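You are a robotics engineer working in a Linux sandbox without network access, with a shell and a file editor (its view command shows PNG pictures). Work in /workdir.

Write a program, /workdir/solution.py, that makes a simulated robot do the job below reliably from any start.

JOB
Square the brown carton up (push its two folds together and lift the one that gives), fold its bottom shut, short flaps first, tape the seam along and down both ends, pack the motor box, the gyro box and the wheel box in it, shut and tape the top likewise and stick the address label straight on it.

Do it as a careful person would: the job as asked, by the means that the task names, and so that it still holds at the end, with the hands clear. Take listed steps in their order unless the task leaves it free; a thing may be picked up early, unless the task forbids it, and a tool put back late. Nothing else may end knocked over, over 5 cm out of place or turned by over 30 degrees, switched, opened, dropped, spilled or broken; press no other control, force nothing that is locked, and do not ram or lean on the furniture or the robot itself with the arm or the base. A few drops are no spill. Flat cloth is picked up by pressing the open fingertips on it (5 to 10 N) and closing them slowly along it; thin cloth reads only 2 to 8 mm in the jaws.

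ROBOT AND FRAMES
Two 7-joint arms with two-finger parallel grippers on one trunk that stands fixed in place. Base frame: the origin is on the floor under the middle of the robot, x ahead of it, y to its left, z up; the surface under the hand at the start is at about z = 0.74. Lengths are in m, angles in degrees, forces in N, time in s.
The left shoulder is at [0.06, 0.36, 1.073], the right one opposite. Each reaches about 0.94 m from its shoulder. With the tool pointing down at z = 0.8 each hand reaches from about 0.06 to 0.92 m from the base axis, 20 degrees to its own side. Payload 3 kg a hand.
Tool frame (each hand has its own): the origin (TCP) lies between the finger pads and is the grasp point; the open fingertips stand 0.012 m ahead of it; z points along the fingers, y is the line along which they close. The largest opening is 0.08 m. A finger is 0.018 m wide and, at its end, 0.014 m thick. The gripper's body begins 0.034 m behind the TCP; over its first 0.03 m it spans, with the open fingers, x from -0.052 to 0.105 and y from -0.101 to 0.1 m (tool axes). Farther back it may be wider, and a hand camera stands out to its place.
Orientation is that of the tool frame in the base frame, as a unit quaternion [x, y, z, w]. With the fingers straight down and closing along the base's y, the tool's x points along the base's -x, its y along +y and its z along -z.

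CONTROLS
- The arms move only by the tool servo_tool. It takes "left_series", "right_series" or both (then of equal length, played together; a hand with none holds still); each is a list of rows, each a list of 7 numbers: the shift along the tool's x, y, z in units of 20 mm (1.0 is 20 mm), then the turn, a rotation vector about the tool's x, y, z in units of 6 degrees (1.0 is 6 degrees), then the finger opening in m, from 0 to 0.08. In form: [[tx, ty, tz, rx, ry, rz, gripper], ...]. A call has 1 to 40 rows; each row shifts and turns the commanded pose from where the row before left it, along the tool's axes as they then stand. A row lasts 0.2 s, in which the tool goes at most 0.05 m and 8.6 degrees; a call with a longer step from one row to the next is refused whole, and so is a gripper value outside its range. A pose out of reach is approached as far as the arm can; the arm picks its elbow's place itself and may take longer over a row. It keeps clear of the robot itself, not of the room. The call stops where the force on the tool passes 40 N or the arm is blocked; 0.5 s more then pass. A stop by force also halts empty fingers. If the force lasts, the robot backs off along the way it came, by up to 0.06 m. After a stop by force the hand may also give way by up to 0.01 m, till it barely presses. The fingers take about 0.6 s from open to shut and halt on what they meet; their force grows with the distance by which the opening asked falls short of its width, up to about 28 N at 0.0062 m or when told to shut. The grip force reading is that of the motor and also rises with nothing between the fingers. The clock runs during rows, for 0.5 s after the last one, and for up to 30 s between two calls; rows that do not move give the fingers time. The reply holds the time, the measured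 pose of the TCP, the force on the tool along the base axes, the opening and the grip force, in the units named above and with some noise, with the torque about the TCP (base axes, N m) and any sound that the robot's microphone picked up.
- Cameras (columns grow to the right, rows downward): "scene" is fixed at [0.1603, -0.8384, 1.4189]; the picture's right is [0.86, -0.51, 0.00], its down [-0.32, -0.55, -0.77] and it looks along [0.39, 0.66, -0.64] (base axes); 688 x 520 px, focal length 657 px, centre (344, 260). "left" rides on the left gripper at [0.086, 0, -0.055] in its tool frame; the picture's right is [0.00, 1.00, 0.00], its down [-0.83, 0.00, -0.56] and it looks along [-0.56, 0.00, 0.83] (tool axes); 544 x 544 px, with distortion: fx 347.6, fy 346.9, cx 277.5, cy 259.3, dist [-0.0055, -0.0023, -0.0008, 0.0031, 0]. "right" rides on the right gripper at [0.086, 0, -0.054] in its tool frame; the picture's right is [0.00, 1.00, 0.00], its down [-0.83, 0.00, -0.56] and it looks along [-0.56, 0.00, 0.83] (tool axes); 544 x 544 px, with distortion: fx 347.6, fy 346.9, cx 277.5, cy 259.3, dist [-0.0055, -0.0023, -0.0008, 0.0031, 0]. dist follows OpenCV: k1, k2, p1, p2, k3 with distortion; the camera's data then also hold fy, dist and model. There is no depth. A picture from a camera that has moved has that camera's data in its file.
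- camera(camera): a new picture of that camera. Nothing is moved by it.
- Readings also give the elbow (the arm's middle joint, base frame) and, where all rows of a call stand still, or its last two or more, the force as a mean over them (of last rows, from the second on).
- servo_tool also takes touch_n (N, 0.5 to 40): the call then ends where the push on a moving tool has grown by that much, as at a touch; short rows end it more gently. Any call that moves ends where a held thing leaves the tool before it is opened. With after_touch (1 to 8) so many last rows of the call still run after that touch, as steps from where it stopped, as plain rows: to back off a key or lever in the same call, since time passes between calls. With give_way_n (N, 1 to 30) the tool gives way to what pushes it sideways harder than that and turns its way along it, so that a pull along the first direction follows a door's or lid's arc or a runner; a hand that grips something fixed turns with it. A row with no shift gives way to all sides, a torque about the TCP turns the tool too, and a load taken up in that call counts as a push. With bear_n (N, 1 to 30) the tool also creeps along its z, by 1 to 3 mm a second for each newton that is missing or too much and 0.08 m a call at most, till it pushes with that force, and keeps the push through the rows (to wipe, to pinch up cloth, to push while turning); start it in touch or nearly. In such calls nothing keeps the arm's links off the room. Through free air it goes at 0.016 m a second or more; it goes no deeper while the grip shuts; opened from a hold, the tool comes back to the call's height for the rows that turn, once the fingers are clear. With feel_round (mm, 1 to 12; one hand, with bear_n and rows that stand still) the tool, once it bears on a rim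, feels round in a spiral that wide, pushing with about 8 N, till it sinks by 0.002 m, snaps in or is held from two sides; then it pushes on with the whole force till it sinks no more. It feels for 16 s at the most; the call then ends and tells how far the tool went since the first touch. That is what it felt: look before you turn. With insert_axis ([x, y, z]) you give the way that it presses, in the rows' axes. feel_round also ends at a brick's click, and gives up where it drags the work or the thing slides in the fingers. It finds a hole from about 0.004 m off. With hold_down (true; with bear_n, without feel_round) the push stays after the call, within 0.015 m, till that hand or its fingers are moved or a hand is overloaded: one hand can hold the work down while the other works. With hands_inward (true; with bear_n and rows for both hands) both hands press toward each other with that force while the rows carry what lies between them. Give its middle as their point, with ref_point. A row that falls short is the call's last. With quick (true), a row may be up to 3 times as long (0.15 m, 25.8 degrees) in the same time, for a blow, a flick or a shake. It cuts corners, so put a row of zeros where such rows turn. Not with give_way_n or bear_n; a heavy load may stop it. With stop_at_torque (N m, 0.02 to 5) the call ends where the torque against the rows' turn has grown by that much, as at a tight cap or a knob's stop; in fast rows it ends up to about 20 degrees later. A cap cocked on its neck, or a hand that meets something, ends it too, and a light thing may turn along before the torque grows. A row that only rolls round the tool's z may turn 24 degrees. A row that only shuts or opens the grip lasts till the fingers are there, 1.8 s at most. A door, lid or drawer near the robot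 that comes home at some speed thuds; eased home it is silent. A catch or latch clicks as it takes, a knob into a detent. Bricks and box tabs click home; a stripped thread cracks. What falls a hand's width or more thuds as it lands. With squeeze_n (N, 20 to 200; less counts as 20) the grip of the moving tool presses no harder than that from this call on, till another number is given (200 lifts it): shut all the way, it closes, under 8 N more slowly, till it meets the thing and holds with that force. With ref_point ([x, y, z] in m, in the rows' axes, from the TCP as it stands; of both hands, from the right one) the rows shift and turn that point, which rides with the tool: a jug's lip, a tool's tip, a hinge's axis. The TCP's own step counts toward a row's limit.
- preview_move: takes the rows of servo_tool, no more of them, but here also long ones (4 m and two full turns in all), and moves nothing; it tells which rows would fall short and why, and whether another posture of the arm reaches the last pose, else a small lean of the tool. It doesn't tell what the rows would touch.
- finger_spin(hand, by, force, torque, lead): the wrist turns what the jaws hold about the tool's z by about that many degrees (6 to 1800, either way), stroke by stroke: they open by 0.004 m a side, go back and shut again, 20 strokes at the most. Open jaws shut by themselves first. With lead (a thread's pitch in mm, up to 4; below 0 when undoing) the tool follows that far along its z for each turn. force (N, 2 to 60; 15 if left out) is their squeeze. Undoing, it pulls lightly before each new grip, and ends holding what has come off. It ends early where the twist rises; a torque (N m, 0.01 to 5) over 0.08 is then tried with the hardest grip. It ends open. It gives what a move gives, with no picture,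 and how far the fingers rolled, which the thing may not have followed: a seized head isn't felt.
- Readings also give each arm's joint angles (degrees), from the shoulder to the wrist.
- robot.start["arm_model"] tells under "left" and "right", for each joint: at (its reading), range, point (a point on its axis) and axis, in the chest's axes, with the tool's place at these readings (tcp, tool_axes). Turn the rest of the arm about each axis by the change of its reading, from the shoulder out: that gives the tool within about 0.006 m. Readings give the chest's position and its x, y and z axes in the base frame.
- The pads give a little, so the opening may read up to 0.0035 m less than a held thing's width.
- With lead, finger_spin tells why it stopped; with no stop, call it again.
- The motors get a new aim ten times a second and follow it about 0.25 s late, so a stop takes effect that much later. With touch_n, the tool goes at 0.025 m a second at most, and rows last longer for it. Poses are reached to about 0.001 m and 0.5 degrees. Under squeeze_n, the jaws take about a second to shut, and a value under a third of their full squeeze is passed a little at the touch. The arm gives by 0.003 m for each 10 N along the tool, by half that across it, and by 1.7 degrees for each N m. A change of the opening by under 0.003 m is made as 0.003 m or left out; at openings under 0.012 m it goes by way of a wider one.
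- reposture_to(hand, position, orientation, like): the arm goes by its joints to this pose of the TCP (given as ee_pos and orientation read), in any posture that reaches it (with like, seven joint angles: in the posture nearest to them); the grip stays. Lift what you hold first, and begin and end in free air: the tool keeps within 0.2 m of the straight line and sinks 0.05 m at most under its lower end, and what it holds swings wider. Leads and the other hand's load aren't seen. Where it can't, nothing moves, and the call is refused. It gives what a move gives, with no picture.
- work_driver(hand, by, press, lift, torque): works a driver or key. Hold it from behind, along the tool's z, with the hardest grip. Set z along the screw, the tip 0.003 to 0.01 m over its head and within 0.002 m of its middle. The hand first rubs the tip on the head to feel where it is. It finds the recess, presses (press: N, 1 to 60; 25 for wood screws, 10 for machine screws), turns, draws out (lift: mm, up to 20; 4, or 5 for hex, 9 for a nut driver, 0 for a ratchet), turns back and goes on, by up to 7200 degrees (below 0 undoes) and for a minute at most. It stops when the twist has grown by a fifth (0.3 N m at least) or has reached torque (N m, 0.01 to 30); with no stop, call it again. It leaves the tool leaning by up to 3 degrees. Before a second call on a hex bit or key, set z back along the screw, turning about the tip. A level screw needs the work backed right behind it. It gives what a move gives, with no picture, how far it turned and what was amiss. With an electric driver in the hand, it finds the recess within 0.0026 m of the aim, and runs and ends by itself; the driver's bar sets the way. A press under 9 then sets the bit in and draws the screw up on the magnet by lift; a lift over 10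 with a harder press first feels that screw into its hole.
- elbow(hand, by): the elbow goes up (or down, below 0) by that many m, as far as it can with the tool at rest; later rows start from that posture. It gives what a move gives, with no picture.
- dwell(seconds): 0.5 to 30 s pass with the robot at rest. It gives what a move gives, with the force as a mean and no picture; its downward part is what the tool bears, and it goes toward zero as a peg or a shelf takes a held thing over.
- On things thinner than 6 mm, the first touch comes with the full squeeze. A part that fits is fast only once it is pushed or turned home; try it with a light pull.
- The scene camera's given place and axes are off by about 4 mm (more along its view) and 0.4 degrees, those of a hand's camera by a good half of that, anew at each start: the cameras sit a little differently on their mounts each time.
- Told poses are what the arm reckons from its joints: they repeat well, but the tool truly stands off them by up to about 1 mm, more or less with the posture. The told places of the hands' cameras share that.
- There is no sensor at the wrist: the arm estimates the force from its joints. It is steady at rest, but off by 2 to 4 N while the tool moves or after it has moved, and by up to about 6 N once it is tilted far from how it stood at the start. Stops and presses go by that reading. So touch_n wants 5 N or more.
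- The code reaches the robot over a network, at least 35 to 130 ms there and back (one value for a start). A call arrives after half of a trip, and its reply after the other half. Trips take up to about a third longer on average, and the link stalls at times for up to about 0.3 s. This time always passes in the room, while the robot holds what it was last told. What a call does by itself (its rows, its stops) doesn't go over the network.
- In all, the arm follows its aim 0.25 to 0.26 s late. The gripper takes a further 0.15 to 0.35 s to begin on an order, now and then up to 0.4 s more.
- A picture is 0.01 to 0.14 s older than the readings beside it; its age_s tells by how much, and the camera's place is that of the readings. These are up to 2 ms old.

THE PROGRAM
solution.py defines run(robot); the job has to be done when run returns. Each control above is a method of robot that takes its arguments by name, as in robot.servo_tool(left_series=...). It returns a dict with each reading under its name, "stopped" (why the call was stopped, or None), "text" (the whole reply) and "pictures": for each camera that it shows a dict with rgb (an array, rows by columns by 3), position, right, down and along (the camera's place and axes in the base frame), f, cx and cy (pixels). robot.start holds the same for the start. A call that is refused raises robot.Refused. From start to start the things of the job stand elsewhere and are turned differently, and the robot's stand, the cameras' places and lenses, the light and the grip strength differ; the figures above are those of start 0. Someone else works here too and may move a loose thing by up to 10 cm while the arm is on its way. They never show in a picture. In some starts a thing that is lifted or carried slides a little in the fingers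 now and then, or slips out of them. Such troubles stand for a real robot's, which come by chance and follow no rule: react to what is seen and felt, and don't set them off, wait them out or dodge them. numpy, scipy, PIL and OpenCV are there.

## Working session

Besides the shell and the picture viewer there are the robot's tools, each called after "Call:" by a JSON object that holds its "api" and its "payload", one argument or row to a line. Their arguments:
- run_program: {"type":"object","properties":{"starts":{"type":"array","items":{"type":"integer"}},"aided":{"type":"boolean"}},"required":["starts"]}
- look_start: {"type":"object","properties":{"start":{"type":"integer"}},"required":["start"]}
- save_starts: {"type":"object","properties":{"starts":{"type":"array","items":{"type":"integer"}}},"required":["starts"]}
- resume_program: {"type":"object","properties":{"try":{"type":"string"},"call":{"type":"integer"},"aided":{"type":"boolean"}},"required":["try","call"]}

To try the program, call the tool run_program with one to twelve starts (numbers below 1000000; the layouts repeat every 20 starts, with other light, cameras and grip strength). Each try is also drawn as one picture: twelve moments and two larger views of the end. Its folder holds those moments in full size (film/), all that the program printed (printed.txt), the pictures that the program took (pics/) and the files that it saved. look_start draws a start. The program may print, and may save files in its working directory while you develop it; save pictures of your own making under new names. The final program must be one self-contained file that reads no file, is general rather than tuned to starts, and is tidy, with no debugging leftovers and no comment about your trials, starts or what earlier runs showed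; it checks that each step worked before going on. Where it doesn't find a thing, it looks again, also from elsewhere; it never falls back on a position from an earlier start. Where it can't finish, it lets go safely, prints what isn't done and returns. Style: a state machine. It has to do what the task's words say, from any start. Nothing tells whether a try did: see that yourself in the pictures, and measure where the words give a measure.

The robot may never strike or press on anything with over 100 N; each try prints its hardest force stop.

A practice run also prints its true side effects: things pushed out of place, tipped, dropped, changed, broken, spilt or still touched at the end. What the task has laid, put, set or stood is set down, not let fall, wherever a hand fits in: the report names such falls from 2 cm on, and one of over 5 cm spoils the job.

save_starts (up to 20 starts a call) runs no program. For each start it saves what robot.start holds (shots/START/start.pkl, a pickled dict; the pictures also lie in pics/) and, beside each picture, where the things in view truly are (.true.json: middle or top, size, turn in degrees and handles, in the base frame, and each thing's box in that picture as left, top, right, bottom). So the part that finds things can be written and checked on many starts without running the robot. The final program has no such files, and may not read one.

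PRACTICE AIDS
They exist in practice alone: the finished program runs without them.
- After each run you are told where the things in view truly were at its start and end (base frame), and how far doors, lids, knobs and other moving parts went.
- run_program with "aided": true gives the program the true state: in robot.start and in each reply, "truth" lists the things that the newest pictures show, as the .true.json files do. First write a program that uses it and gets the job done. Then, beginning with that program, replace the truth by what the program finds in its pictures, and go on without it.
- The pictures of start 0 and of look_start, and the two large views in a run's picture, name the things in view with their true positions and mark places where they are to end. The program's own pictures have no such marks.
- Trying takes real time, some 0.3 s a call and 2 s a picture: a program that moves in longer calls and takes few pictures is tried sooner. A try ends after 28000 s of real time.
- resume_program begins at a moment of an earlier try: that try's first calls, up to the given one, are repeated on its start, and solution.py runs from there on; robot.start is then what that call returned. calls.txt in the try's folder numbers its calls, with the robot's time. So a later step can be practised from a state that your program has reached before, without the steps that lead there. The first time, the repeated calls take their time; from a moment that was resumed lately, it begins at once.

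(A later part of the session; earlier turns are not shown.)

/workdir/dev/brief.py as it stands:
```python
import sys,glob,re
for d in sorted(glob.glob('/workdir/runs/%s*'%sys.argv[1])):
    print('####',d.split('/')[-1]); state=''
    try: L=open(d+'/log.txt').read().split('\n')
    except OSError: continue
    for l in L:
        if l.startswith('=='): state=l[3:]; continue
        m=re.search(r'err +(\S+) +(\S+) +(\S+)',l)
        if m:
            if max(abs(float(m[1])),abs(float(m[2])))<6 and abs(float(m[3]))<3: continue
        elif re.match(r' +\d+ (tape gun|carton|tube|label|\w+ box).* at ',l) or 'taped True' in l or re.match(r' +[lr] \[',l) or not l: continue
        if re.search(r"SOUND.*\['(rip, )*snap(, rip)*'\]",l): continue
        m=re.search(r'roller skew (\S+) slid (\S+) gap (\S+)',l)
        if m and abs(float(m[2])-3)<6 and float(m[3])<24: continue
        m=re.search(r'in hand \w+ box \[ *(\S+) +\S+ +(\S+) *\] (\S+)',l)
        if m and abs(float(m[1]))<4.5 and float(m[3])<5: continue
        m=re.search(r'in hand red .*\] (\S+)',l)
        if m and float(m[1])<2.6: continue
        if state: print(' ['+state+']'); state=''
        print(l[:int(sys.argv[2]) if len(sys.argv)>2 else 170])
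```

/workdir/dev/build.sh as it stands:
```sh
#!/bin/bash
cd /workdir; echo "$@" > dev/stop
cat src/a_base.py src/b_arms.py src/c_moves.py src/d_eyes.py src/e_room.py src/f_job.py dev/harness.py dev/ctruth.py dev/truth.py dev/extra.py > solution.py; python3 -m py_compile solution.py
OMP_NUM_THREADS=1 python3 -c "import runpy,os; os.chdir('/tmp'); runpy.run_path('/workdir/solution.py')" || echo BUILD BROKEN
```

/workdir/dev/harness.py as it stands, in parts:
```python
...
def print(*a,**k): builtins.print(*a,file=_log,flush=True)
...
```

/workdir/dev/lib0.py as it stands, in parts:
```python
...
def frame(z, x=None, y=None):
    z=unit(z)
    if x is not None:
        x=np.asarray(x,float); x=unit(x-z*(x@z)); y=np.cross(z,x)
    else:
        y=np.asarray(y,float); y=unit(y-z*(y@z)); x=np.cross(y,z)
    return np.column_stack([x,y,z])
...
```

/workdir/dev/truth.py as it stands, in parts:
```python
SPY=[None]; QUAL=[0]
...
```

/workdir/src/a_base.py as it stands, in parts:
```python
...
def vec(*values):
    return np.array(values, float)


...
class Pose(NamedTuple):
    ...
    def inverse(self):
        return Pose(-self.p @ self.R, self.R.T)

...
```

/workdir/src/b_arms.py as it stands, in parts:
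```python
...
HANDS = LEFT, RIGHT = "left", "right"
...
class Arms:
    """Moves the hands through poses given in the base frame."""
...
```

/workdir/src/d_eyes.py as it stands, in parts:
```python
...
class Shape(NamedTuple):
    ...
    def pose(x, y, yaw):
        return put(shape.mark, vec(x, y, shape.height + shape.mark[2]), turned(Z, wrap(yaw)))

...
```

```bash
cd /workdir; python3 dev/brief.py 115 170 | grep -v "^ *[0-9]* t="
```

```text
#### 115_start102
 [make_room call 13 t=15]
   23 motor box at 0.458 0.106 45 err  -0.3  -3.2  -3.3 q0.75
 [place_flat call 26 t=46]
   32 carton at 0.554 -0.152 -76 err -10.9   4.7   3.5 q0.87
 [take_gun call 157 t=338]
   STOP 166 stopped in row 10 (right hand): the held thing left the tool; the commanded pose is now the measured one
take_gun: a thing has slipped out of the fingers
 [put_gun_back call 171 t=358]
put_gun_back: the tape gun has moved
 [find_gun call 179 t=366]
   191 fit_shape: the tape gun was not found q-0.13
   201 fit_shape: the tape gun was not found q0.09
   FOUND upright [ 0.5645 -0.39    0.769 ] 5 true [0.565, -0.391, 0.769] 5.0 0
   hemmed ([(array([ 0.5987, -0.3776]), 5), (array([ 0.6087, -0.3276]), 5)], np.float64(0.0691384387633061)) 1.0s
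 [find_gun call 206 t=410]
   217 fit_shape: the tape gun was not found q-0.16
   227 fit_shape: the tape gun was not found q0.09
   FOUND upright [ 0.5762 -0.3405  0.769 ] 5 true [0.576, -0.341, 0.769] 5.0 0
   hemmed None 0.0s
 [find_gun call 237 t=475]
   248 fit_shape: the tape gun was not found q-0.08
   258 fit_shape: the tape gun was not found q0.12
   FOUND upright [ 0.5723 -0.3896  0.769 ] 19 true [0.573, -0.391, 0.769] 19.0 0
 [check_tape call 259 t=505]
   269 taped False
   274 taped False
   279 taped False
check_tape: the tape does not hold the seam from end to end
 [tape call 306 t=573]
   gun in hand [-2.  1. -1.] [-3.  0.  1.]
 [put_gun_back call 335 t=633]
   gun in hand [-6.  1. -1.] [-7. -0.  1.]
 [put_gun_back call 539 t=1079]
   gun in hand [-3.  1.  1.] [-3.  0.  1.]
 [check_label call 600 t=1211]
end 610 1231.2 not done: []
#### 115_start103
 [survey call 1 t=1]
   11 motor box at 0.347 -0.014 8 err  -1.9  -0.1   3.2 q0.67
 [place_flat call 26 t=37]
   32 carton at 0.384 -0.261 -106 err   0.6  -3.6   5.4 q0.90
 [place_flat call 37 t=58]
   43 carton at 0.439 -0.257 -80 err  10.5  -4.9   4.2 q0.91
 [place_flat call 48 t=77]
   54 carton at 0.445 -0.253 -64 err  10.2  -2.9   4.9 q0.91
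 [place_flat call 59 t=94]
   65 carton at 0.452 -0.241 -48 err   7.5  -2.1   4.2 q0.91
 [place_tube call 97 t=172]
   NOTE 98 ['left hand out of reach, approached as far as the arm can: row 2 (row 2: the arm would meet the other arm; short by 0.025 m and 0.0 degrees)']
 [check_tape call 243 t=492]
   253 taped False
   258 taped False
 [pack call 317 t=639]
   STOP 330 stopped in row 6 (left hand): the force on the tool passed its limit at 40 N (the readings are from after the stop); the commanded pose is now the measured on
pack: a move was stopped in row 6 (left hand): the force on the tool passed its limit at 40 N
 [find_box call 335 t=663]
   344 fit_shape: the gyro box was not found q0.84
   FOUND 2 [0.3    0.1171 0.753 ] 142 true [0.302, 0.118, 0.753] -39.0 0
 [check_label call 561 t=1133]
end 571 1151.6 not done: []
#### 115_start104
 [place_flat call 48 t=75]
   54 carton at 0.611 -0.145 -36 err   5.4  -3.1   3.0 q0.90
 [put_gun_back call 216 t=440]
   gun in hand [-3.  0. -0.] [-2.  0.  1.]
 [take_label call 446 t=934]
   NOTE 457 ['left hand out of reach, approached as far as the arm can: row 2 (row 2: joint 6 at its end (1 is at the shoulder); short by 0.013 m and 0.0 degrees)']
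   NOTE 458 ['left hand out of reach, approached as far as the arm can: row 1 (row 1: joint 6 at its end (1 is at the shoulder); short by 0.007 m and 0.0 degrees)']
take_label: the left hand fell short
 [take_label call 462 t=959]
   NOTE 473 ['left hand out of reach, approached as far as the arm can: row 1 (row 1: joint 6 at its end (1 is at the shoulder); short by 0.003 m and 0.0 degrees)']
   NOTE 474 ['left hand out of reach, approached as far as the arm can: row 1 (row 1: joint 6 at its end (1 is at the shoulder); short by 0.004 m and 0.0 degrees)']
take_label: the left hand fell short
 [take_label call 478 t=982]
   NOTE 489 ['left hand out of reach, approached as far as the arm can: row 1 (row 1: joint 6 at its end (1 is at the shoulder); short by 0.007 m and 0.0 degrees)']
   NOTE 490 ['left hand out of reach, approached as far as the arm can: row 1 (row 1: joint 6 at its end (1 is at the shoulder); short by 0.005 m and 0.0 degrees)']
take_label: the left hand fell short
 [take_label call 494 t=1006]
   NOTE 505 ['left hand out of reach, approached as far as the arm can: row 1 (row 1: joint 6 at its end (1 is at the shoulder); short by 0.005 m and 0.0 degrees)']
   NOTE 506 ['left hand out of reach, approached as far as the arm can: row 1 (row 1: joint 6 at its end (1 is at the shoulder); short by 0.005 m and 0.0 degrees)']
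take_label: the left hand fell short
 [take_label call 510 t=1030]
   NOTE 521 ['left hand out of reach, approached as far as the arm can: row 1 (row 1: joint 6 at its end (1 is at the shoulder); short by 0.007 m and 0.0 degrees)']
   NOTE 522 ['left hand out of reach, approached as far as the arm can: row 2 (row 2: joint 6 at its end (1 is at the shoulder); short by 0.015 m and 0.0 degrees)']
take_label: the left hand fell short
end 527 1061.1 not done: ['stick the label on']
#### 115_start105
 [place_flat call 27 t=40]
   33 carton at 0.528 -0.125 -86 err -16.9   4.2   3.7 q0.87
 [put_gun_back call 196 t=401]
   gun in hand [-3.  0. -1.] [-3. -0.  0.]
 [check_label call 463 t=968]
end 473 988.4 not done: []
#### 115_start106
 [place_flat call 27 t=40]
   33 carton at 0.497 -0.180 -92 err  -0.9   4.9   3.4 q0.87
 [tape call 168 t=348]
   roller skew 0 slid 3.4 gap 28.6
 [put_gun_back call 196 t=409]
   gun in hand [-14.  -0.  -0.] [-14.  -0.   0.]
 [tape call 377 t=803]
   roller skew 0 slid 2.3 gap 29.3
 [put_gun_back call 405 t=865]
   gun in hand [-14.  -0.  -1.] [-14.  -0.  -2.]
 [check_label call 465 t=993]
end 475 1013.0 not done: []
#### 115_start107
 [take_gun call 145 t=308]
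   STOP 154 stopped in row 9 (right hand): the held thing left the tool; the commanded pose is now the measured one
take_gun: a thing has slipped out of the fingers
 [put_gun_back call 159 t=328]
put_gun_back: the tape gun has moved
 [find_gun call 167 t=337]
   179 fit_shape: the tape gun was not found q0.84
   189 fit_shape: the tape gun was not found q0.09
   FOUND upright [ 0.4993 -0.4365  0.769 ] -10 true [0.5, -0.438, 0.769] -10.0 0
   hemmed ([(array([ 0.5356, -0.4337]), -10), (array([ 0.5456, -0.4037]), -10)], np.float64(0.0691384387633061)) 0.9s
 [find_gun call 194 t=380]
   205 fit_shape: the tape gun was not found q0.38
   215 fit_shape: the tape gun was not found q0.09
   FOUND upright [ 0.5107 -0.4077  0.769 ] -10 true [0.511, -0.409, 0.769] -11.0 0
   hemmed None 0.0s
   STOP 219 stopped in row 12 (right hand): the held thing left the tool; the commanded pose is now the measured one
find_gun: a thing has slipped out of the fingers
 [find_gun call 224 t=422]
   245 fit_shape: the tape gun was not found q0.16
   FOUND upright [ 0.4508 -0.4047  0.769 ] -16 true [0.452, -0.405, 0.769] -16.0 0
   hemmed None 0.0s
 [find_gun call 255 t=492]
   266 fit_shape: the tape gun was not found q0.82
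   276 fit_shape: the tape gun was not found q0.10
   FOUND upright [ 0.5151 -0.4367  0.769 ] 10 true [0.516, -0.438, 0.769] 9.0 0
 [check_tape call 277 t=520]
   287 taped False
   292 taped False
   297 taped False
check_tape: the tape does not hold the seam from end to end
 [tape call 325 t=590]
   gun in hand [-2. -0. -2.] [-3.  0. -1.]
 [put_gun_back call 354 t=651]
   gun in hand [-5.  0. -1.] [-6. -0.  0.]
 [pack call 430 t=814]
   STOP 445 stopped in row 4 (left hand): the held thing left the tool; the commanded pose is now the measured one
pack: a thing has slipped out of the fingers
 [find_box call 450 t=842]
   459 fit_shape: the gyro box was not found q0.00
   FOUND 2 [0.3814 0.2068 0.753 ] 130 true [0.382, 0.207, 0.753] -50.0 0
 [pack call 481 t=887]
   493 fit_shape: the gyro box was not found q0.00
pack: the gyro box was not found
 [find_box call 497 t=909]
   507 fit_shape: the gyro box was not found q0.84
   FOUND 2 [0.347  0.1342 0.753 ] 130 true [0.348, 0.135, 0.753] -51.0 0
 [tape call 633 t=1183]
   roller skew 0 slid 2.0 gap 24.1
 [put_gun_back call 661 t=1245]
   gun in hand [-3. -0. -0.] [-3.  0.  1.]
 [check_label call 721 t=1376]
end 731 1395.7 not done: []
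#### 115_start108
 [make_room call 24 t=34]
   27 motor box at 0.499 0.008 130 err   1.8   2.3   3.7 q0.75
 [make_room call 35 t=60]
   STOP 41 stopped in row 3 (left hand): the force on the tool passed its limit at 40 N (the readings are from after the stop); the commanded pose is now the measured one
 [place_flat call 50 t=84]
   56 carton at 0.571 -0.243 -90 err   2.9   7.9   3.9 q0.86
 [check_label call 484 t=1011]
end 494 1029.9 not done: []
#### 115_start109
 [place_flat call 28 t=41]
   34 carton at 0.405 -0.122 -78 err  -8.1   5.4   3.6 q0.87
 [place_tube call 66 t=119]
   NOTE 80 ['right hand out of reach, approached as far as the arm can: row 3 (row 3: joint 2, 7 at its end (1 is at the shoulder); short by 0.007 m and 1.0 degrees)']
place_tube: the right hand fell short
 [tape call 172 t=354]
   roller skew 0 slid 2.0 gap 24.2
 [put_gun_back call 200 t=413]
   gun in hand [-4. -0. -2.] [-4. -0. -0.]
 [pack call 251 t=532]
   263 fit_shape: the motor box was not found q0.00
pack: the motor box was not found
 [find_box call 267 t=555]
   276 fit_shape: the motor box was not found q0.95
   FOUND 2 [0.3304 0.1126 0.758 ] 150 true [0.331, 0.114, 0.758] -31.0 0
 [tape call 428 t=868]
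   roller skew 0 slid 0.7 gap 24.2
 [put_gun_back call 456 t=925]
   STOP 457 stopped in row 16 (right hand): the held thing left the tool; the commanded pose is now the measured one
   SOUND 457 ['thud']
put_gun_back: a thing has slipped out of the fingers
 [put_gun_back call 462 t=933]
   467 fit_shape: the tape gun was not found q0.00
put_gun_back: the tape gun was not found
 [find_gun call 471 t=948]
   483 fit_shape: the tape gun was not found q-0.22
   483 fit_shape: the tape gun was not found q-0.32
   483 fit_shape: the tape gun was not found q-0.30
   483 fit_shape: the tape gun was not found q-0.12
   483 fit_shape: the tape gun was not found q-0.16
find_gun: the tape gun was not found
 [find_gun call 487 t=968]
   498 fit_shape: the tape gun was not found q-0.18
   498 fit_shape: the tape gun was not found q-0.01
   498 fit_shape: the tape gun was not found q-0.22
   498 fit_shape: the tape gun was not found q-0.24
   498 fit_shape: the tape gun was not found q-0.19
find_gun: the tape gun was not found
 [find_gun call 502 t=983]
   513 fit_shape: the tape gun was not found q-0.19
   513 fit_shape: the tape gun was not found q0.02
   513 fit_shape: the tape gun was not found q-0.19
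   513 fit_shape: the tape gun was not found q-0.20
   513 fit_shape: the tape gun was not found q-0.19
find_gun: the tape gun was not found
 [find_gun call 517 t=998]
   528 fit_shape: the tape gun was not found q-0.20
   528 fit_shape: the tape gun was not found q-0.32
   528 fit_shape: the tape gun was not found q-0.30
   528 fit_shape: the tape gun was not found q-0.12
   528 fit_shape: the tape gun was not found q-0.23
find_gun: the tape gun was not found
 [find_gun call 532 t=1014]
   543 fit_shape: the tape gun was not found q-0.18
   543 fit_shape: the tape gun was not found q-0.01
   543 fit_shape: the tape gun was not found q-0.21
   543 fit_shape: the tape gun was not found q-0.25
   543 fit_shape: the tape gun was not found q-0.23
find_gun: the tape gun was not found
end 547 1029.1 not done: ['tape the top', 'stick the label on']
#### 115_start110
 [survey call 1 t=1]
   11 motor box at 0.330 -0.039 14 err  -0.3  -0.7   4.9 q0.71
 [make_room call 35 t=62]
   38 fit_shape: the gyro box was not found q0.00
make_room: the gyro box was not found
 [make_room call 66 t=117]
   69 gyro box at 0.372 0.159 151 err   2.4   2.9   6.1 q0.86
 [place_flat call 91 t=170]
   97 carton at 0.521 -0.234 -92 err  16.2  -4.6   7.8 q0.89
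 [place_flat call 102 t=186]
   108 carton at 0.473 -0.141 -44 err  13.3  -2.5   5.7 q0.91
 [square_up call 117 t=206]
   STOP 127 stopped in row 10 (left hand): the force on the tool passed its limit at 40 N (the readings are from after the stop); the commanded pose is now the measured o
   STOP 128 stopped in row 3 (left hand): the force on the tool passed its limit at 40 N (the readings are from after the stop); the commanded pose is now the measured on
   STOP 129 stopped in row 4 (left hand): the force on the tool passed its limit at 40 N (the readings are from after the stop); the commanded pose is now the measured on
   STOP 130 stopped in row 3 (left hand): the force on the tool passed its limit at 40 N (the readings are from after the stop); the commanded pose is now the measured on
square_up: a move was stopped in row 3 (left hand): the force on the tool passed its limit at 40 N
 [place_tube call 134 t=226]
   139 find_tube: the carton was not found q0.30
   144 find_tube: the carton was not found q0.37
   149 find_tube: the carton was not found q0.36
place_tube: the carton was not found
 [survey call 153 t=244]
   163 wheel box at 0.433 0.137 90 err   3.1  -1.1   3.5 q0.87
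 [place_flat call 167 t=262]
   173 carton at 0.462 -0.126 -37 err  15.5  -1.1   6.2 q0.90
 [square_up call 182 t=281]
   STOP 201 stopped in row 5 (right hand): the force on the tool passed its limit at 43 N (the readings are from after the stop); the commanded pose is now the measured o
square_up: a move was stopped in row 5 (right hand): the force on the tool passed its limit at 43 N
 [place_tube call 205 t=320]
   210 find_tube: the carton was not found q0.78
   215 find_tube: the carton was not found q0.73
   220 find_tube: the carton was not found q0.79
place_tube: the carton was not found
 [survey call 224 t=338]
   234 carton at 0.454 -0.123 141 err -10.0  -0.9   0.5 q0.71
   234 wheel box at 0.433 0.136 90 err   3.5  -0.3   3.5 q0.80
 [place_flat call 239 t=356]
   242 carton at 0.450 -0.145 138 err   0.4 -21.2  -2.9 q0.99
 [square_up call 243 t=362]
   248 fit_shape: the carton was not found q0.52
square_up: the carton was not found
 [place_flat call 266 t=386]
   269 carton at 0.450 -0.141 138 err  -2.1 -17.5  -3.0 q0.99
 [square_up call 270 t=392]
   275 fit_shape: the carton was not found q0.27
square_up: the carton was not found
 [survey call 279 t=399]
   289 fit_shape: the carton was not found q0.69
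survey: the carton was not found
 [survey call 293 t=411]
   303 carton at 0.454 -0.123 141 err -10.1  -1.5  -0.3 q0.71
   303 wheel box at 0.433 0.137 89 err   3.2  -0.3   3.3 q0.82
 [place_flat call 307 t=425]
   310 carton at 0.450 -0.144 138 err   0.0 -20.4  -3.1 q0.99
 [square_up call 311 t=431]
   316 fit_shape: the carton was not found q0.53
square_up: the carton was not found
end 320 442.2 not done: ['square the carton up', 'fold the bottom shut', 'tape the bottom', 'pack the motor box', 'pack the gyro box', 'pack the wheel box', 'fold the top
#### 115_start111
 [place_flat call 27 t=41]
   33 carton at 0.431 -0.186 -90 err  -5.2   7.2  -0.3 q0.88
 [place_flat call 38 t=56]
   44 carton at 0.444 -0.178 -63 err  15.0  -0.3   7.2 q0.89
 [square_up call 53 t=75]
   STOP 72 stopped in row 4 (right hand): the force on the tool passed its limit at 40 N (the readings are from after the stop); the commanded pose is now the measured on
square_up: a move was stopped in row 4 (right hand): the force on the tool passed its limit at 40 N
 [place_tube call 76 t=114]
   81 find_tube: the carton was not found q0.79
   86 find_tube: the carton was not found q0.76
   91 find_tube: the carton was not found q0.77
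place_tube: the carton was not found
 [place_flat call 120 t=169]
   123 carton at 0.441 -0.192 111 err  -3.5 -12.1  -2.5 q0.97
   126 carton at 0.465 -0.137 68 err   2.3  37.7 -49.6 q0.90
place_flat: the carton has moved
 [place_flat call 145 t=200]
   151 carton at 0.428 -0.132 105 err -14.2   7.9 -14.4 q0.89
place_flat: the carton has moved
 [place_flat call 169 t=231]
   175 carton at 0.425 -0.117 100 err -21.8  13.2 -19.9 q0.88
place_flat: the carton has moved
 [place_flat call 193 t=260]
   196 carton at 0.421 -0.148 117 err   3.0  -6.0  -2.6 q1.00
 [square_up call 197 t=267]
   STOP 198 stopped in row 14 (left hand): the arm was blocked (hand on the other arm); the commanded pose is now the measured one
square_up: a move was stopped in row 14 (left hand): the arm was blocked (hand on the other arm)
 [survey call 202 t=274]
   NOTE 208 ['left hand out of reach, approached as far as the arm can: row 5 (row 5: joint 1 at its end (1 is at the shoulder); short by 0.011 m and 0.0 degrees)']
   214 motor box at 0.653 -0.075 58 err  -1.7   0.9   3.2 q0.53
 [square_up call 222 t=307]
   STOP 223 stopped in row 14 (left hand): the arm was blocked (hand on the other arm); the commanded pose is now the measured one
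square_up: a move was stopped in row 14 (left hand): the arm was blocked (hand on the other arm)
 [square_up call 246 t=340]
   STOP 247 stopped in row 14 (left hand): the arm was blocked (hand on the other arm); the commanded pose is now the measured one
   NOTE 247 ['left hand out of reach, approached as far as the arm can: row 14 (row 14: the arm would meet the other arm; short by 0.009 m and 4.0 degrees)', 'right hand 
square_up: a move was stopped in row 14 (left hand): the arm was blocked (hand on the other arm)
 [square_up call 270 t=375]
   STOP 271 stopped in row 14 (left hand): the arm was blocked (hand on the other arm); the commanded pose is now the measured one
   NOTE 271 ['left hand out of reach, approached as far as the arm can: row 14 (row 14: the arm would meet the other arm; short by 0.009 m and 4.0 degrees)', 'right hand 
square_up: a move was stopped in row 14 (left hand): the arm was blocked (hand on the other arm)
end 276 387.9 not done: ['square the carton up', 'fold the bottom shut', 'tape the bottom', 'pack the motor box', 'pack the gyro box', 'pack the wheel box', 'fold the top
```

```bash
cd /workdir; sed -n '/== place_flat call 91/,/== survey call 224/p' runs/115_start110/log.txt | cut -c1-260; echo; sed -n '1,/== survey/p;/== place_flat call 27/,/== place_flat call 120/p' runs/115_start111/log.txt | cut -c1-260; sed -n 118,135p runs/115_start110/calls.txt | cut -c1-150
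```

```text
== place_flat call 91 t=170
   94 carton at 0.525 -0.220 79 err   1.2  -2.4  -0.7 q0.98
   97 carton at 0.521 -0.234 -92 err  16.2  -4.6   7.8 q0.89
== place_flat call 102 t=186
   105 carton at 0.465 -0.131 130 err   0.7  -2.3  -0.4 q0.98
   108 carton at 0.473 -0.141 -44 err  13.3  -2.5   5.7 q0.91
== place_flat call 113 t=200
   116 carton at 0.460 -0.131 136 err  -1.1  -2.2  -0.4 q0.98
== square_up call 117 t=206
   122 carton at 0.461 -0.131 -45 err  -1.0  -1.8  -0.6 q0.79
   STOP 127 stopped in row 10 (left hand): the force on the tool passed its limit at 40 N (the readings are from after the stop); the commanded pose is now the measured one
   STOP 128 stopped in row 3 (left hand): the force on the tool passed its limit at 40 N (the readings are from after the stop); the commanded pose is now the measured one
   STOP 129 stopped in row 4 (left hand): the force on the tool passed its limit at 40 N (the readings are from after the stop); the commanded pose is now the measured one
   STOP 130 stopped in row 3 (left hand): the force on the tool passed its limit at 40 N (the readings are from after the stop); the commanded pose is now the measured one
square_up: a move was stopped in row 3 (left hand): the force on the tool passed its limit at 40 N
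  133 t=225  l[0.326 0.001 0.753] F[-3 1 1] g40.0 j4=146| r[0.568 -0.236 0.803] F[1 -2 0] g40.0 j4=124|  lw=16.2 | C [0.402, -0.07, 0.746] yaw -45.0 tilt 2
      l [ 44  26   4 146 -25   5  28] elbow [0.21 0.21 1.32]
      r [-15  30  25 124   5  40  48] elbow [ 0.28 -0.38  1.31]
== place_tube call 134 t=226
   139 find_tube: the carton was not found q0.30
   144 find_tube: the carton was not found q0.37
   149 find_tube: the carton was not found q0.36
place_tube: the carton was not found
  152 t=242  l[0.380 0.024 1.049] F[0 -2 -0] g79.9 j4=147| r[0.493 -0.238 1.048] F[0 0 1] g79.9 j4=136|  lw=3 | C [0.401, -0.068, 0.742] yaw -43.0 tilt 0
      l [ 33 -20  13 147  16  38 -33] elbow [0.02 0.36 1.4 ]
      r [  -6  -13   15  136   21   62 -116] elbow [ 0.07 -0.34  1.4 ]
== survey call 153 t=244
   163 carton at 0.452 -0.117 137 err   1.7  -1.4   0.3 q0.97
   163 tape gun at 0.443 -0.484 12 err   0.6  -2.1   0.4 q0.90
   163 label feeder at 0.614 0.080 11 err  -0.5  -4.2  -1.0 q0.81
   163 motor box at 0.305 0.133 157 err   2.8  -1.9  -1.8 q0.73
   163 gyro box at 0.366 0.176 175 err  -0.6   3.0   2.3 q0.73
   163 wheel box at 0.433 0.137 90 err   3.1  -1.1   3.5 q0.87
== make_room call 165 t=259
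== place_flat call 167 t=262
   170 carton at 0.451 -0.118 136 err   1.2  -2.3  -0.6 q0.98
   173 carton at 0.462 -0.126 -37 err  15.5  -1.1   6.2 q0.90
== place_flat call 178 t=276
   181 carton at 0.452 -0.123 140 err  -1.1  -2.8  -0.9 q0.98
== square_up call 182 t=281
   187 carton at 0.451 -0.123 -40 err  -1.5  -3.1  -1.2 q0.79
   STOP 201 stopped in row 5 (right hand): the force on the tool passed its limit at 43 N (the readings are from after the stop); the commanded pose is now the measured one
square_up: a move was stopped in row 5 (right hand): the force on the tool passed its limit at 43 N
  204 t=319  l[0.334 -0.026 0.891] F[-2 -1 4] g40.0 j4=146| r[0.462 -0.129 0.892] F[2 0 5] g40.0 j4=138|  lw=105.3 | C [0.427, -0.098, 0.742] yaw -40.0 tilt 0
      l [ 30   5  24 146  -7  25  20] elbow [0.13 0.28 1.38]
      r [-26  12  51 138  13  43  55] elbow [ 0.19 -0.35  1.37]
== place_tube call 205 t=320
   210 find_tube: the carton was not found q0.78
   215 find_tube: the carton was not found q0.73
   220 find_tube: the carton was not found q0.79
place_tube: the carton was not found
  223 t=336  l[0.359 0.026 1.048] F[0 0 0] g79.9 j4=150| r[0.494 -0.228 1.046] F[-0 0 1] g79.9 j4=135|  lw=55.4 | C [0.409, -0.085, 0.742] yaw -39.0 tilt 0
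      l [ 33 -23  15 150  16  38 -26] elbow [0.01 0.37 1.4 ]
      r [ -10  -12   21  135   22   64 -119] elbow [ 0.07 -0.33  1.4 ]
== survey call 224 t=338

== survey call 1 t=1
   11 carton at 0.425 -0.192 90 err   0.7   0.5  -0.0 q0.97
   11 tape gun at 0.403 -0.496 2 err   2.0  -1.0   0.2 q0.91
   11 label feeder at 0.585 0.079 -0 err  -0.4  -0.8  -0.3 q0.83
   11 motor box at 0.585 -0.055 68 err  -0.5   1.9  -0.9 q0.60
   11 gyro box at 0.322 0.130 126 err   1.0   0.6  -0.2 q0.91
   11 wheel box at 0.466 0.165 138 err   1.5  -0.2  -0.7 q0.83
== make_room call 14 t=15
   17 motor box at 0.586 -0.057 70 err   0.8   4.0   1.5 q0.67
   24 motor box at 0.645 -0.068 67 err   0.4   4.4  -2.2 q0.71
== make_room call 25 t=36
== place_flat call 27 t=41
== place_flat call 27 t=41
   30 carton at 0.424 -0.192 90 err   0.9   0.5  -0.3 q0.97
   30 carton at 0.424 -0.192 90 err   0.9   0.5  -0.3 q0.97
   33 carton at 0.431 -0.186 -90 err  -5.2   7.2  -0.3 q0.88
   33 carton at 0.431 -0.186 -90 err  -5.2   7.2  -0.3 q0.88
== place_flat call 38 t=56
== place_flat call 38 t=56
   41 carton at 0.441 -0.164 110 err   0.3   0.9   0.2 q0.98
   41 carton at 0.441 -0.164 110 err   0.3   0.9   0.2 q0.98
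   44 carton at 0.444 -0.178 -63 err  15.0  -0.3   7.2 q0.89
   44 carton at 0.444 -0.178 -63 err  15.0  -0.3   7.2 q0.89
== place_flat call 49 t=69
== place_flat call 49 t=69
   52 carton at 0.441 -0.163 112 err   1.0   0.2  -0.6 q0.98
   52 carton at 0.441 -0.163 112 err   1.0   0.2  -0.6 q0.98
== square_up call 53 t=75
== square_up call 53 t=75
   58 carton at 0.439 -0.162 -68 err  -1.1  -1.3  -0.8 q0.80
   58 carton at 0.439 -0.162 -68 err  -1.1  -1.3  -0.8 q0.80
   STOP 72 stopped in row 4 (right hand): the force on the tool passed its limit at 40 N (the readings are from after the stop); the commanded pose is now the measured one
   STOP 72 stopped in row 4 (right hand): the force on the tool passed its limit at 40 N (the readings are from after the stop); the commanded pose is now the measured one
square_up: a move was stopped in row 4 (right hand): the force on the tool passed its limit at 40 N
square_up: a move was stopped in row 4 (right hand): the force on the tool passed its limit at 40 N
  75 t=112  l[0.386 -0.026 0.892] F[1 3 4] g40.1 j4=140| r[0.450 -0.179 0.894] F[-2 -1 7] g40.1 j4=149|  lw=102.7 | C [0.429, -0.13, 0.742] yaw -67.0 tilt 0
  75 t=112  l[0.386 -0.026 0.892] F[1 3 4] g40.1 j4=140| r[0.450 -0.179 0.894] F[-2 -1 7] g40.1 j4=149|  lw=102.7 | C [0.429, -0.13, 0.742] yaw -67.0 tilt 0
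      l [ 37   9  13 140  -1  27 -18] elbow [0.15 0.27 1.37]
      l [ 37   9  13 140  -1  27 -18] elbow [0.15 0.27 1.37]
      r [-32   0  53 149  34  37  60] elbow [ 0.14 -0.33  1.39]
      r [-32   0  53 149  34  37  60] elbow [ 0.14 -0.33  1.39]
== place_tube call 76 t=114
== place_tube call 76 t=114
   81 find_tube: the carton was not found q0.79
   81 find_tube: the carton was not found q0.79
   86 find_tube: the carton was not found q0.76
   86 find_tube: the carton was not found q0.76
   91 find_tube: the carton was not found q0.77
   91 find_tube: the carton was not found q0.77
place_tube: the carton was not found
place_tube: the carton was not found
  94 t=130  l[0.427 0.010 1.048] F[-2 -1 -1] g79.9 j4=137| r[0.430 -0.277 1.047] F[-2 1 2] g79.9 j4=152|  lw=53.9 | C [0.427, -0.127, 0.742] yaw -67.0 tilt 0
  94 t=130  l[0.427 0.010 1.048] F[-2 -1 -1] g79.9 j4=137| r[0.430 -0.277 1.047] F[-2 1 2] g79.9 j4=152|  lw=53.9 | C [0.427, -0.127, 0.742] yaw -67.0 tilt 0
      l [ 33 -10   8 137  20  44 -62] elbow [0.07 0.34 1.4 ]
      l [ 33 -10   8 137  20  44 -62] elbow [0.07 0.34 1.4 ]
      r [ -2 -29   8 152  24  58 -98] elbow [-0.02 -0.35  1.39]
      r [ -2 -29   8 152  24  58 -98] elbow [-0.02 -0.35  1.39]
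== survey call 95 t=132
== survey call 95 t=132
   105 carton at 0.453 -0.189 113 err  -1.7  -0.1  -0.3 q0.77
   105 tape gun at 0.402 -0.496 2 err   1.0  -1.2   0.5 q0.92
   105 label feeder at 0.586 0.080 0 err   0.7   0.0   0.0 q0.80
   105 motor box at 0.642 -0.067 70 err   0.3   0.7   1.0 q0.48
   105 gyro box at 0.321 0.130 127 err   1.1   1.1   1.1 q0.90
   105 wheel box at 0.466 0.165 138 err   1.2  -0.3  -0.6 q0.94
== make_room call 107 t=146
   110 motor box at 0.642 -0.067 69 err   0.3   1.7  -0.5 q0.81
   117 motor box at 0.655 -0.078 56 err  -0.6   4.4   0.6 q0.69
== make_room call 118 t=164
== place_flat call 120 t=169
118 209.7 s servo_tool
119 210.7 s dwell
120 210.8 s camera
121 211.9 s dwell
122 212.0 s camera
123 213.2 s servo_tool
124 214.4 s servo_tool
125 216.2 s servo_tool
126 218.6 s servo_tool
127 221.2 s servo_tool
128 222.2 s servo_tool
129 223.5 s servo_tool
130 224.6 s servo_tool
131 224.7 s camera
132 224.8 s camera
133 224.8 s camera
134 225.9 s dwell
135 231.7 s servo_tool
```

View /workdir/runs/115_start110/film.png

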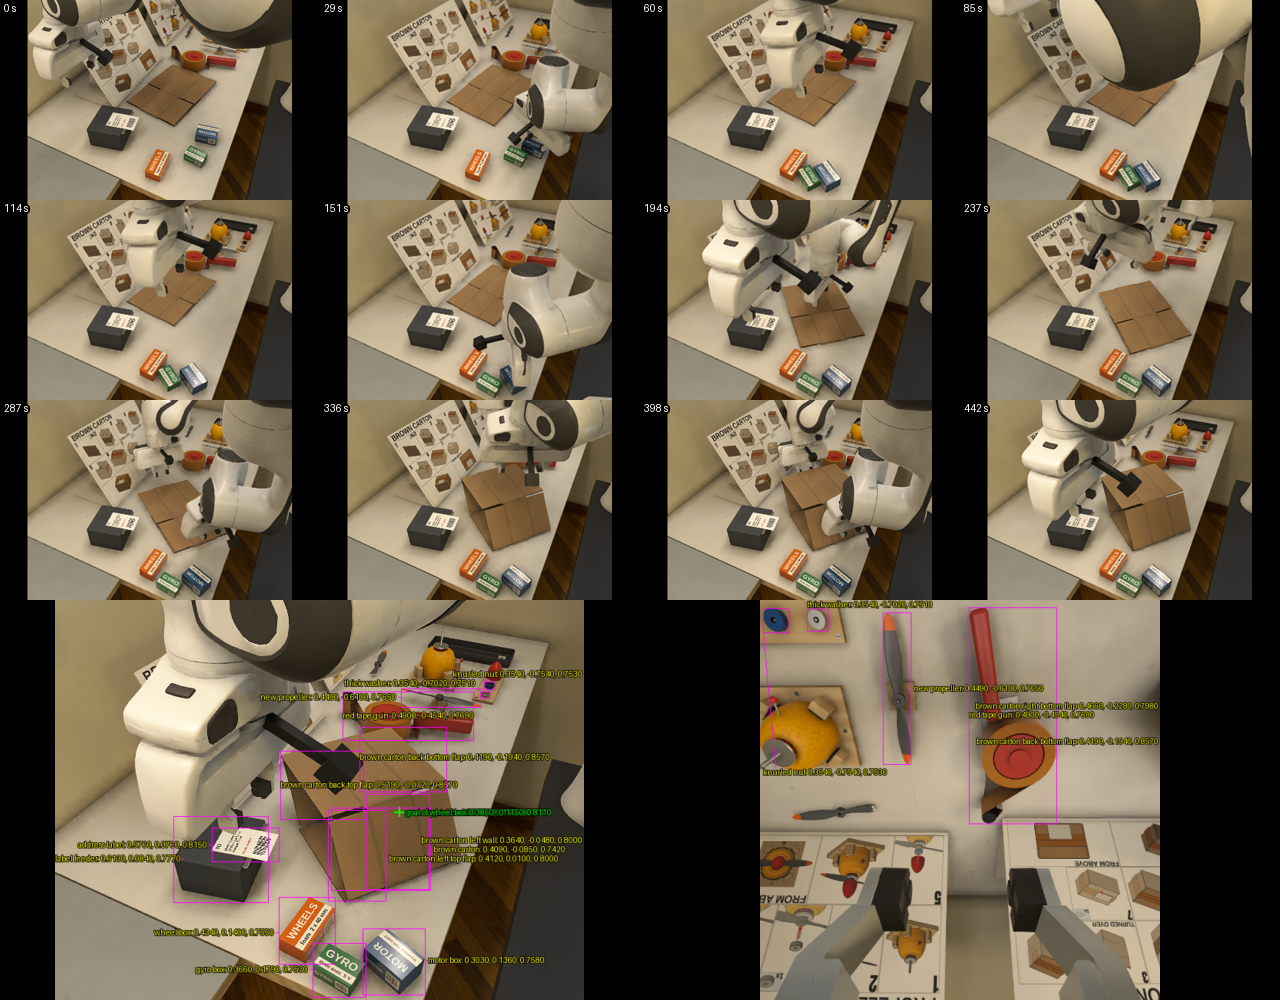

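```bash
cd /workdir; ls runs/115_start110/pics | grep -E "^(12|13|20)"; python3 dev/pics.py 115_start110 3 0.75 131 132 133 202 203 204 2>&1 | tail -3; cat dev/pics.py
```

```text
127_right.json
127_right.png
131_right.json
131_right.png
139_right.json
139_right.png
200_right.json
200_right.png
209_right.json
209_right.png
import sys,glob,cv2,numpy as np
run,cols,scale=sys.argv[1],int(sys.argv[2]),float(sys.argv[3]); fs=[]
for a in sys.argv[4:]:
    fs+=sorted(glob.glob('/workdir/runs/%s/pics/%s*.png'%(run,a)) or glob.glob('/workdir/runs/%s/%s*.png'%(run,a)))
ims=[cv2.resize(cv2.imread(f),None,fx=scale,fy=scale,interpolation=cv2.INTER_AREA) for f in fs]
h=max(i.shape[0] for i in ims); w=max(i.shape[1] for i in ims); cols=min(cols,len(ims)); g=np.zeros((-(-len(ims)//cols)*h,cols*w,3),np.uint8)
for k,(i,f) in enumerate(zip(ims,fs)):
    cv2.putText(i,f.split('/')[-1][:-4],(4,14),0,0.45,(0,255,255),1); g[k//cols*h:k//cols*h+i.shape[0],k%cols*w:k%cols*w+i.shape[1]]=i
cv2.imwrite('/workdir/tmp/m.png',g)
```

```bash
cd /workdir; ls runs/115_start110/pics | grep png | tr '\n' ' '; ls runs/115_start110/film; ls runs/115_start110/ck* | tr '\n' ' '; ls dev/extra_*; cat tmp/plan.py | head -50
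```

```text
000_left.png 000_right.png 000_scene.png 004_left.png 007_right.png 010_left.png 012_right.png 019_left.png 028_left.png 033_left.png 042_left.png 047_left.png 048_scene.png 049_left.png 050_right.png 055_left.png 057_right.png 061_left.png 063_right.png 071_left.png 080_left.png 085_left.png 093_left.png 099_left.png 107_left.png 115_right.png 118_right.png 127_right.png 131_right.png 139_right.png 144_left.png 146_right.png 156_scene.png 157_left.png 158_right.png 162_left.png 164_right.png 168_left.png 170_right.png 173_left.png 175_right.png 176_scene.png 177_left.png 178_right.png 182_left.png 184_right.png 187_left.png 189_right.png 197_right.png 200_right.png 209_right.png 213_left.png 216_right.png 232_scene.png 233_left.png 234_right.png 238_left.png 240_right.png 243_left.png 245_right.png 248_left.png 251_right.png 252_scene.png 253_left.png 254_right.png 258_left.png 260_right.png 263_left.png 265_right.png 274_right.png 278_left.png 280_right.png 281_scene.png 282_left.png 283_right.png 287_left.png 289_right.png 292_left.png 294_right.png 302_right.png 306_left.png 308_right.png 309_scene.png 310_left.png 311_right.png 315_left.png 317_right.png 320_left.png 322_right.png 323_scene.png 324_left.png 325_right.png 329_left.png 331_right.png 334_left.png 336_right.png 343_right.png 348_left.png 350_right.png 351_scene.png 352_left.png 353_right.png 00_0s.png
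01_29s.png
02_60s.png
03_85s.png
04_114s.png
05_151s.png
06_194s.png
07_237s.png
08_287s.png
09_336s.png
10_398s.png
11_442s.png
runs/115_start110/ck_001_survey.pkl runs/115_start110/ck_013_make_room.pkl runs/115_start110/ck_024_make_room.pkl runs/115_start110/ck_035_make_room.pkl runs/115_start110/ck_042_survey.pkl runs/115_start110/ck_055_make_room.pkl runs/115_start110/ck_066_make_room.pkl runs/115_start110/ck_077_make_room.pkl runs/115_start110/ck_088_make_room.pkl runs/115_start110/ck_091_place_flat.pkl runs/115_start110/ck_102_place_flat.pkl runs/115_start110/ck_113_place_flat.pkl runs/115_start110/ck_117_square_up.pkl runs/115_start110/ck_134_place_tube.pkl runs/115_start110/ck_153_survey.pkl runs/115_start110/ck_165_make_room.pkl runs/115_start110/ck_167_place_flat.pkl runs/115_start110/ck_178_place_flat.pkl runs/115_start110/ck_182_square_up.pkl runs/115_start110/ck_205_place_tube.pkl runs/115_start110/ck_224_survey.pkl runs/115_start110/ck_237_make_room.pkl runs/115_start110/ck_239_place_flat.pkl runs/115_start110/ck_243_square_up.pkl runs/115_start110/ck_252_survey.pkl runs/115_start110/ck_264_make_room.pkl runs/115_start110/ck_266_place_flat.pkl runs/115_start110/ck_270_square_up.pkl runs/115_start110/ck_279_survey.pkl runs/115_start110/ck_293_survey.pkl runs/115_start110/ck_305_make_room.pkl runs/115_start110/ck_307_place_flat.pkl runs/115_start110/ck_311_square_up.pkl dev/extra_drop.py
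dev/extra_roller.py
dev/extra_square.py
dev/extra_std.py
exec(open('/workdir/dev/env.py').read())
import time
R=pickle.load(open('/workdir/tmp/rooms.pkl','rb'))
def room(s):
    r=R[s]; return Room(r['front'],r['left'],Pose(*r['leaf']),Pose(*r['gun']),Pose(*r['feeder']),{n:Pose(*b) for n,b in r['boxes'].items()}),Pose(*r['flat'])
def handclear(rm,name,way,touch,opening,flat):
    blocks=rm.box_blocks(name)+[Block(flat,(FLAT_LENGTH,FLAT_WIDTH),0.011)]
    w=[way[0],*between(way)]
    return rm.clearance(np.vstack([(p@touch)(hand_points(opening)) for p in w]),also=blocks)[0]
if __name__=='__main__':
  for s in map(int,sys.argv[1:]):
    rm,flat=room(s); t=time.time(); out=''
    for i in range(6):
        sh=rm.box_in_the_way(flat)
        if not sh: break
        name,way,touch,opening=sh
        out+=' [%s d%.0f t%.0f h%.0f o%.0f l%.0f]'%(name[:2],1e3*apart(*way),wrap(way[1].yaw-way[0].yaw),1e3*handclear(rm,name,way,touch,opening,flat),1e3*opening,math.degrees(math.acos(-touch.R[2,2])))
        rm.boxes[name]=way[1].shifted(rm.boxes[name].p[2]*Z)
    o=''
    for end in('bottom','top'):
        b=rm.bench(end); C=b.way[0]; e=C(-0.34*X)
        o+=' %s %.2f %.2f %2.0f(%2.0f) d%.0f c%.0f'%(end[0],*C.p[:2],C.yaw,handy_yaw(C.p),1e3*np.linalg.norm((e-SHOULDER[RIGHT])[:2]),1e3*rm.clearance(b.points,also=rm.box_blocks())[0])
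    g=[]
    for name in list(rm.boxes): g.append('%.0f'%(1e3*rm.grasp(name,C)[1])); del rm.boxes[name]
    print('%2d'%s,o,'| grasp',*g,out,'%.0fs'%(time.time()-t),flush=True)
```

```bash
cd /workdir; python3 dev/pics.py 115_start110 3 0.75 156 157 158 232 233 234; cat dev/extra_square.py
```

```text
_work=Job.work
def work(self,frame,beats,**o):
    if self.robot.state!='square_up': return _work(self,frame,beats,**o)
    A=self.arms; n=3 if len(beats)>8 and len(beats[0])==1 else 99
    for i in range(0,len(beats),n):
        try: r=_work(self,frame,beats[i:i+n],**o)
        finally:
            self.robot.keep=False; T={t['name'].replace('brown carton','C').strip():t for t in self.robot.camera(camera='left').get('truth',[]) if 'centre' in t}; self.robot.keep=True
            print('  ',self.robot.n,*['%s %s give %s F %s'%(h[0],np.round(1e3*frame.inverse()(A.pose(h).p))[::2],np.round(1e3*(A.pose(h).p-A.aim[h].p)@frame.R,1),np.round(vec(*A.reading[h+'_ft_force'])@frame.R)) for h in HANDS],'lw',T.get('C left wall',{}).get('now'),np.round(1e3*frame.inverse()(T['C']['centre'])) if 'C' in T else '',T['C']['tilt'] if 'C' in T else '')
    return r
Job.work=work
```

View /workdir/tmp/m.png

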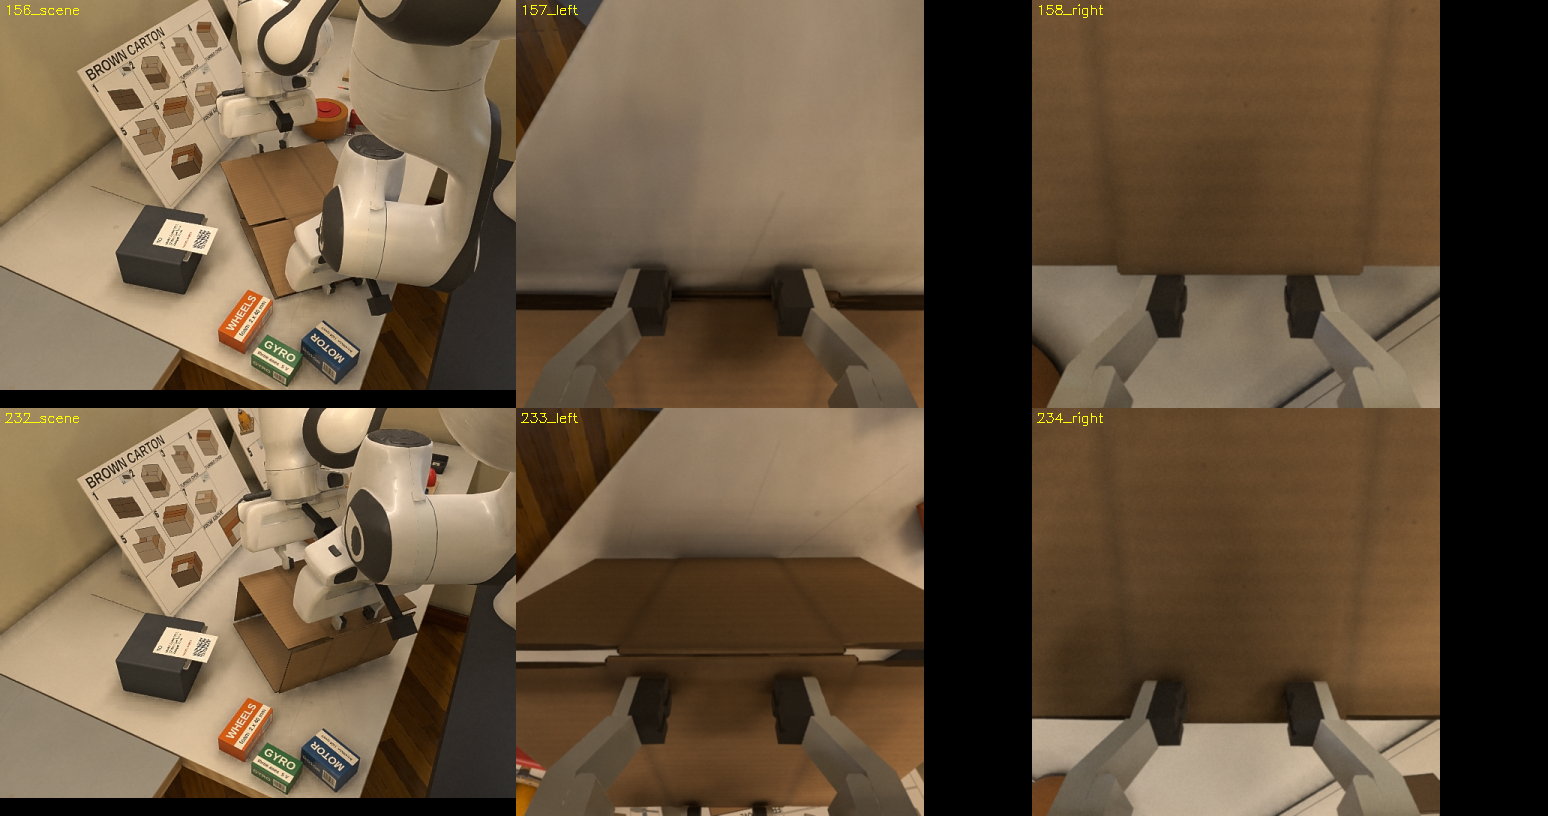

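```bash
cd /workdir; cat > dev/extra.py <<'EOF'
_play=Arms.play
def play(A,paths,**o):
    job=SPY[0].job
    if SPY[0].state!='square_up' or 'touch_n' in o or job.fallback==job.survey: return _play(A,paths,**o)
    cnt=len(next(iter(paths.values()))); n=3; frame=job.flat
    for i in range(0,cnt,n):
        try: r=_play(A,{h:p[i:i+n] for h,p in paths.items()},**o)
        finally:
            job.robot.keep=False; T={t['name'].replace('brown carton','C').strip():t for t in job.robot.camera(camera='right').get('truth',[]) if 'centre' in t}
            T.update({t['name'].replace('brown carton','C').strip():t for t in job.robot.camera(camera='left').get('truth',[]) if 'centre' in t}); job.robot.keep=True
            print('  ',job.robot.n,*['%s %s give %s F %s'%(h[0],np.round(1e3*frame.inverse()(A.pose(h).p))[::2],np.round(1e3*(A.pose(h).p-A.aim[h].p)@frame.R,1),np.round(vec(*A.reading[h+'_ft_force'])@frame.R)) for h in HANDS],'lw',T.get('C left wall',{}).get('now') or T.get('C back wall',{}).get('now'),np.round(1e3*frame.inverse()(T['C']['centre'])) if 'C' in T else '',T['C']['tilt'] if 'C' in T else '', np.round(A.reading['left_joint angles']).astype(int)[4:6])
    return r
Arms.play=play
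EOF
dev/build.sh place_tube trouble
```

```text
(no output)
```

Call:
{"api": "resume_program", "payload": {
  "try": "115_start111",
  "call": 53,
  "aided": true
}}

```text
start 111: the program ran to its end; ended at 128 s after 108 calls; force stops 1, the hardest at 40 N; side effects: parcel back is still touched; picture: runs/116_start111/film.png
truly, at the start (base frame, m): brown carton middle [0.424, -0.122, 0.742], turned -90.0 degrees; motor box middle [0.583, -0.055, 0.758], turned -111.0 degrees; brown carton inside top [0.385, -0.122, 0.811], turned -90.0 degrees; gyro box middle [0.323, 0.13, 0.753], turned 126.0 degrees; wheel box middle [0.467, 0.164, 0.755], turned 139.0 degrees; address label middle [0.547, 0.08, 0.815], turned -90.0 degrees; label feeder middle [0.585, 0.08, 0.777], turned -90.0 degrees; brown carton back top flap middle [0.503, -0.257, 0.75], turned to 0.0 degrees (shut 90.0, open 0.0); brown carton back wall middle [0.424, -0.257, 0.75], turned to 178.0 degrees (shut 90.0, open 0.0); brown carton back bottom flap middle [0.345, -0.257, 0.75], turned to 0.0 degrees (shut 90.0, open 0.0); brown carton front top flap middle [0.503, -0.122, 0.742], turned to 0.0 degrees (shut 90.0, open 0.0); brown carton left top flap middle [0.499, -0.095, 0.748], turned to 0.0 degrees (shut 90.0, open 0.0); brown carton left wall middle [0.424, -0.095, 0.748], turned to 2.0 degrees (shut 90.0, open 0.0); brown carton front bottom flap middle [0.345, -0.122, 0.742], turned to 0.0 degrees (shut 90.0, open 0.0); brown carton left bottom flap middle [0.349, -0.095, 0.748], turned to 0.0 degrees (shut 90.0, open 0.0); red tape gun middle [0.453, -0.476, 0.769], turned 2.0 degrees
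truly, at the end (base frame, m): motor box middle [0.641, -0.066, 0.758], turned -111.0 degrees; gyro box middle [0.323, 0.13, 0.753], turned 126.0 degrees; wheel box middle [0.467, 0.164, 0.755], turned 139.0 degrees; address label middle [0.547, 0.08, 0.815], turned -90.0 degrees; brown carton back wall middle [0.416, -0.099, 0.885], turned to 82.5 degrees (shut 90.0, open 0.0); brown carton right wall middle [0.458, -0.202, 0.826], turned to 97.5 degrees (shut 90.0, open 0.0); brown carton left wall middle [0.385, -0.023, 0.809], turned to 97.5 degrees (shut 90.0, open 0.0); brown carton back bottom flap middle [0.343, -0.129, 0.885], turned to 0.0 degrees (shut 90.0, open 0.0); brown carton right top flap middle [0.528, -0.173, 0.826], turned to -0.0 degrees (shut 90.0, open 0.0); brown carton right bottom flap middle [0.388, -0.23, 0.826], turned to -0.0 degrees (shut 90.0, open 0.0); brown carton back top flap middle [0.489, -0.069, 0.885], turned to 0.0 degrees (shut 90.0, open 0.0); brown carton left bottom flap middle [0.315, -0.051, 0.809], turned to 0.0 degrees (shut 90.0, open 0.0); brown carton left top flap middle [0.455, 0.005, 0.809], turned to 0.0 degrees (shut 90.0, open 0.0); brown carton front top flap middle [0.5, -0.096, 0.75], turned to 0.1 degrees (shut 90.0, open 0.0); brown carton front bottom flap middle [0.354, -0.156, 0.75], turned to 0.1 degrees (shut 90.0, open 0.0); label feeder middle [0.585, 0.08, 0.777], turned -90.0 degrees
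truly, parts that move: brown carton back top flap turns from 90 (shut) to 0 (open) degrees: 0 at the start, 0 to 0 on the way, 0 at the end; brown carton back wall turns from 90 (shut) to 0 (open) degrees: 178 at the start, 80.6 to 178 on the way, 82.5 at the end; brown carton back bottom flap turns from 90 (shut) to 0 (open) degrees: 0 at the start, 0 to 0 on the way, 0 at the end; brown carton front top flap turns from 90 (shut) to 0 (open) degrees: 0 at the start, 0 to 0.1 on the way, 0.1 at the end; brown carton left top flap turns from 90 (shut) to 0 (open) degrees: 0 at the start, 0 to 0 on the way, 0 at the end; brown carton left wall turns from 90 (shut) to 0 (open) degrees: 2 at the start, 2 to 99.4 on the way, 97.5 at the end; brown carton front bottom flap turns from 90 (shut) to 0 (open) degrees: 0 at the start, 0 to 0.1 on the way, 0.1 at the end; brown carton left bottom flap turns from 90 (shut) to 0 (open) degrees: 0 at the start, 0 to 0 on the way, 0 at the end
```

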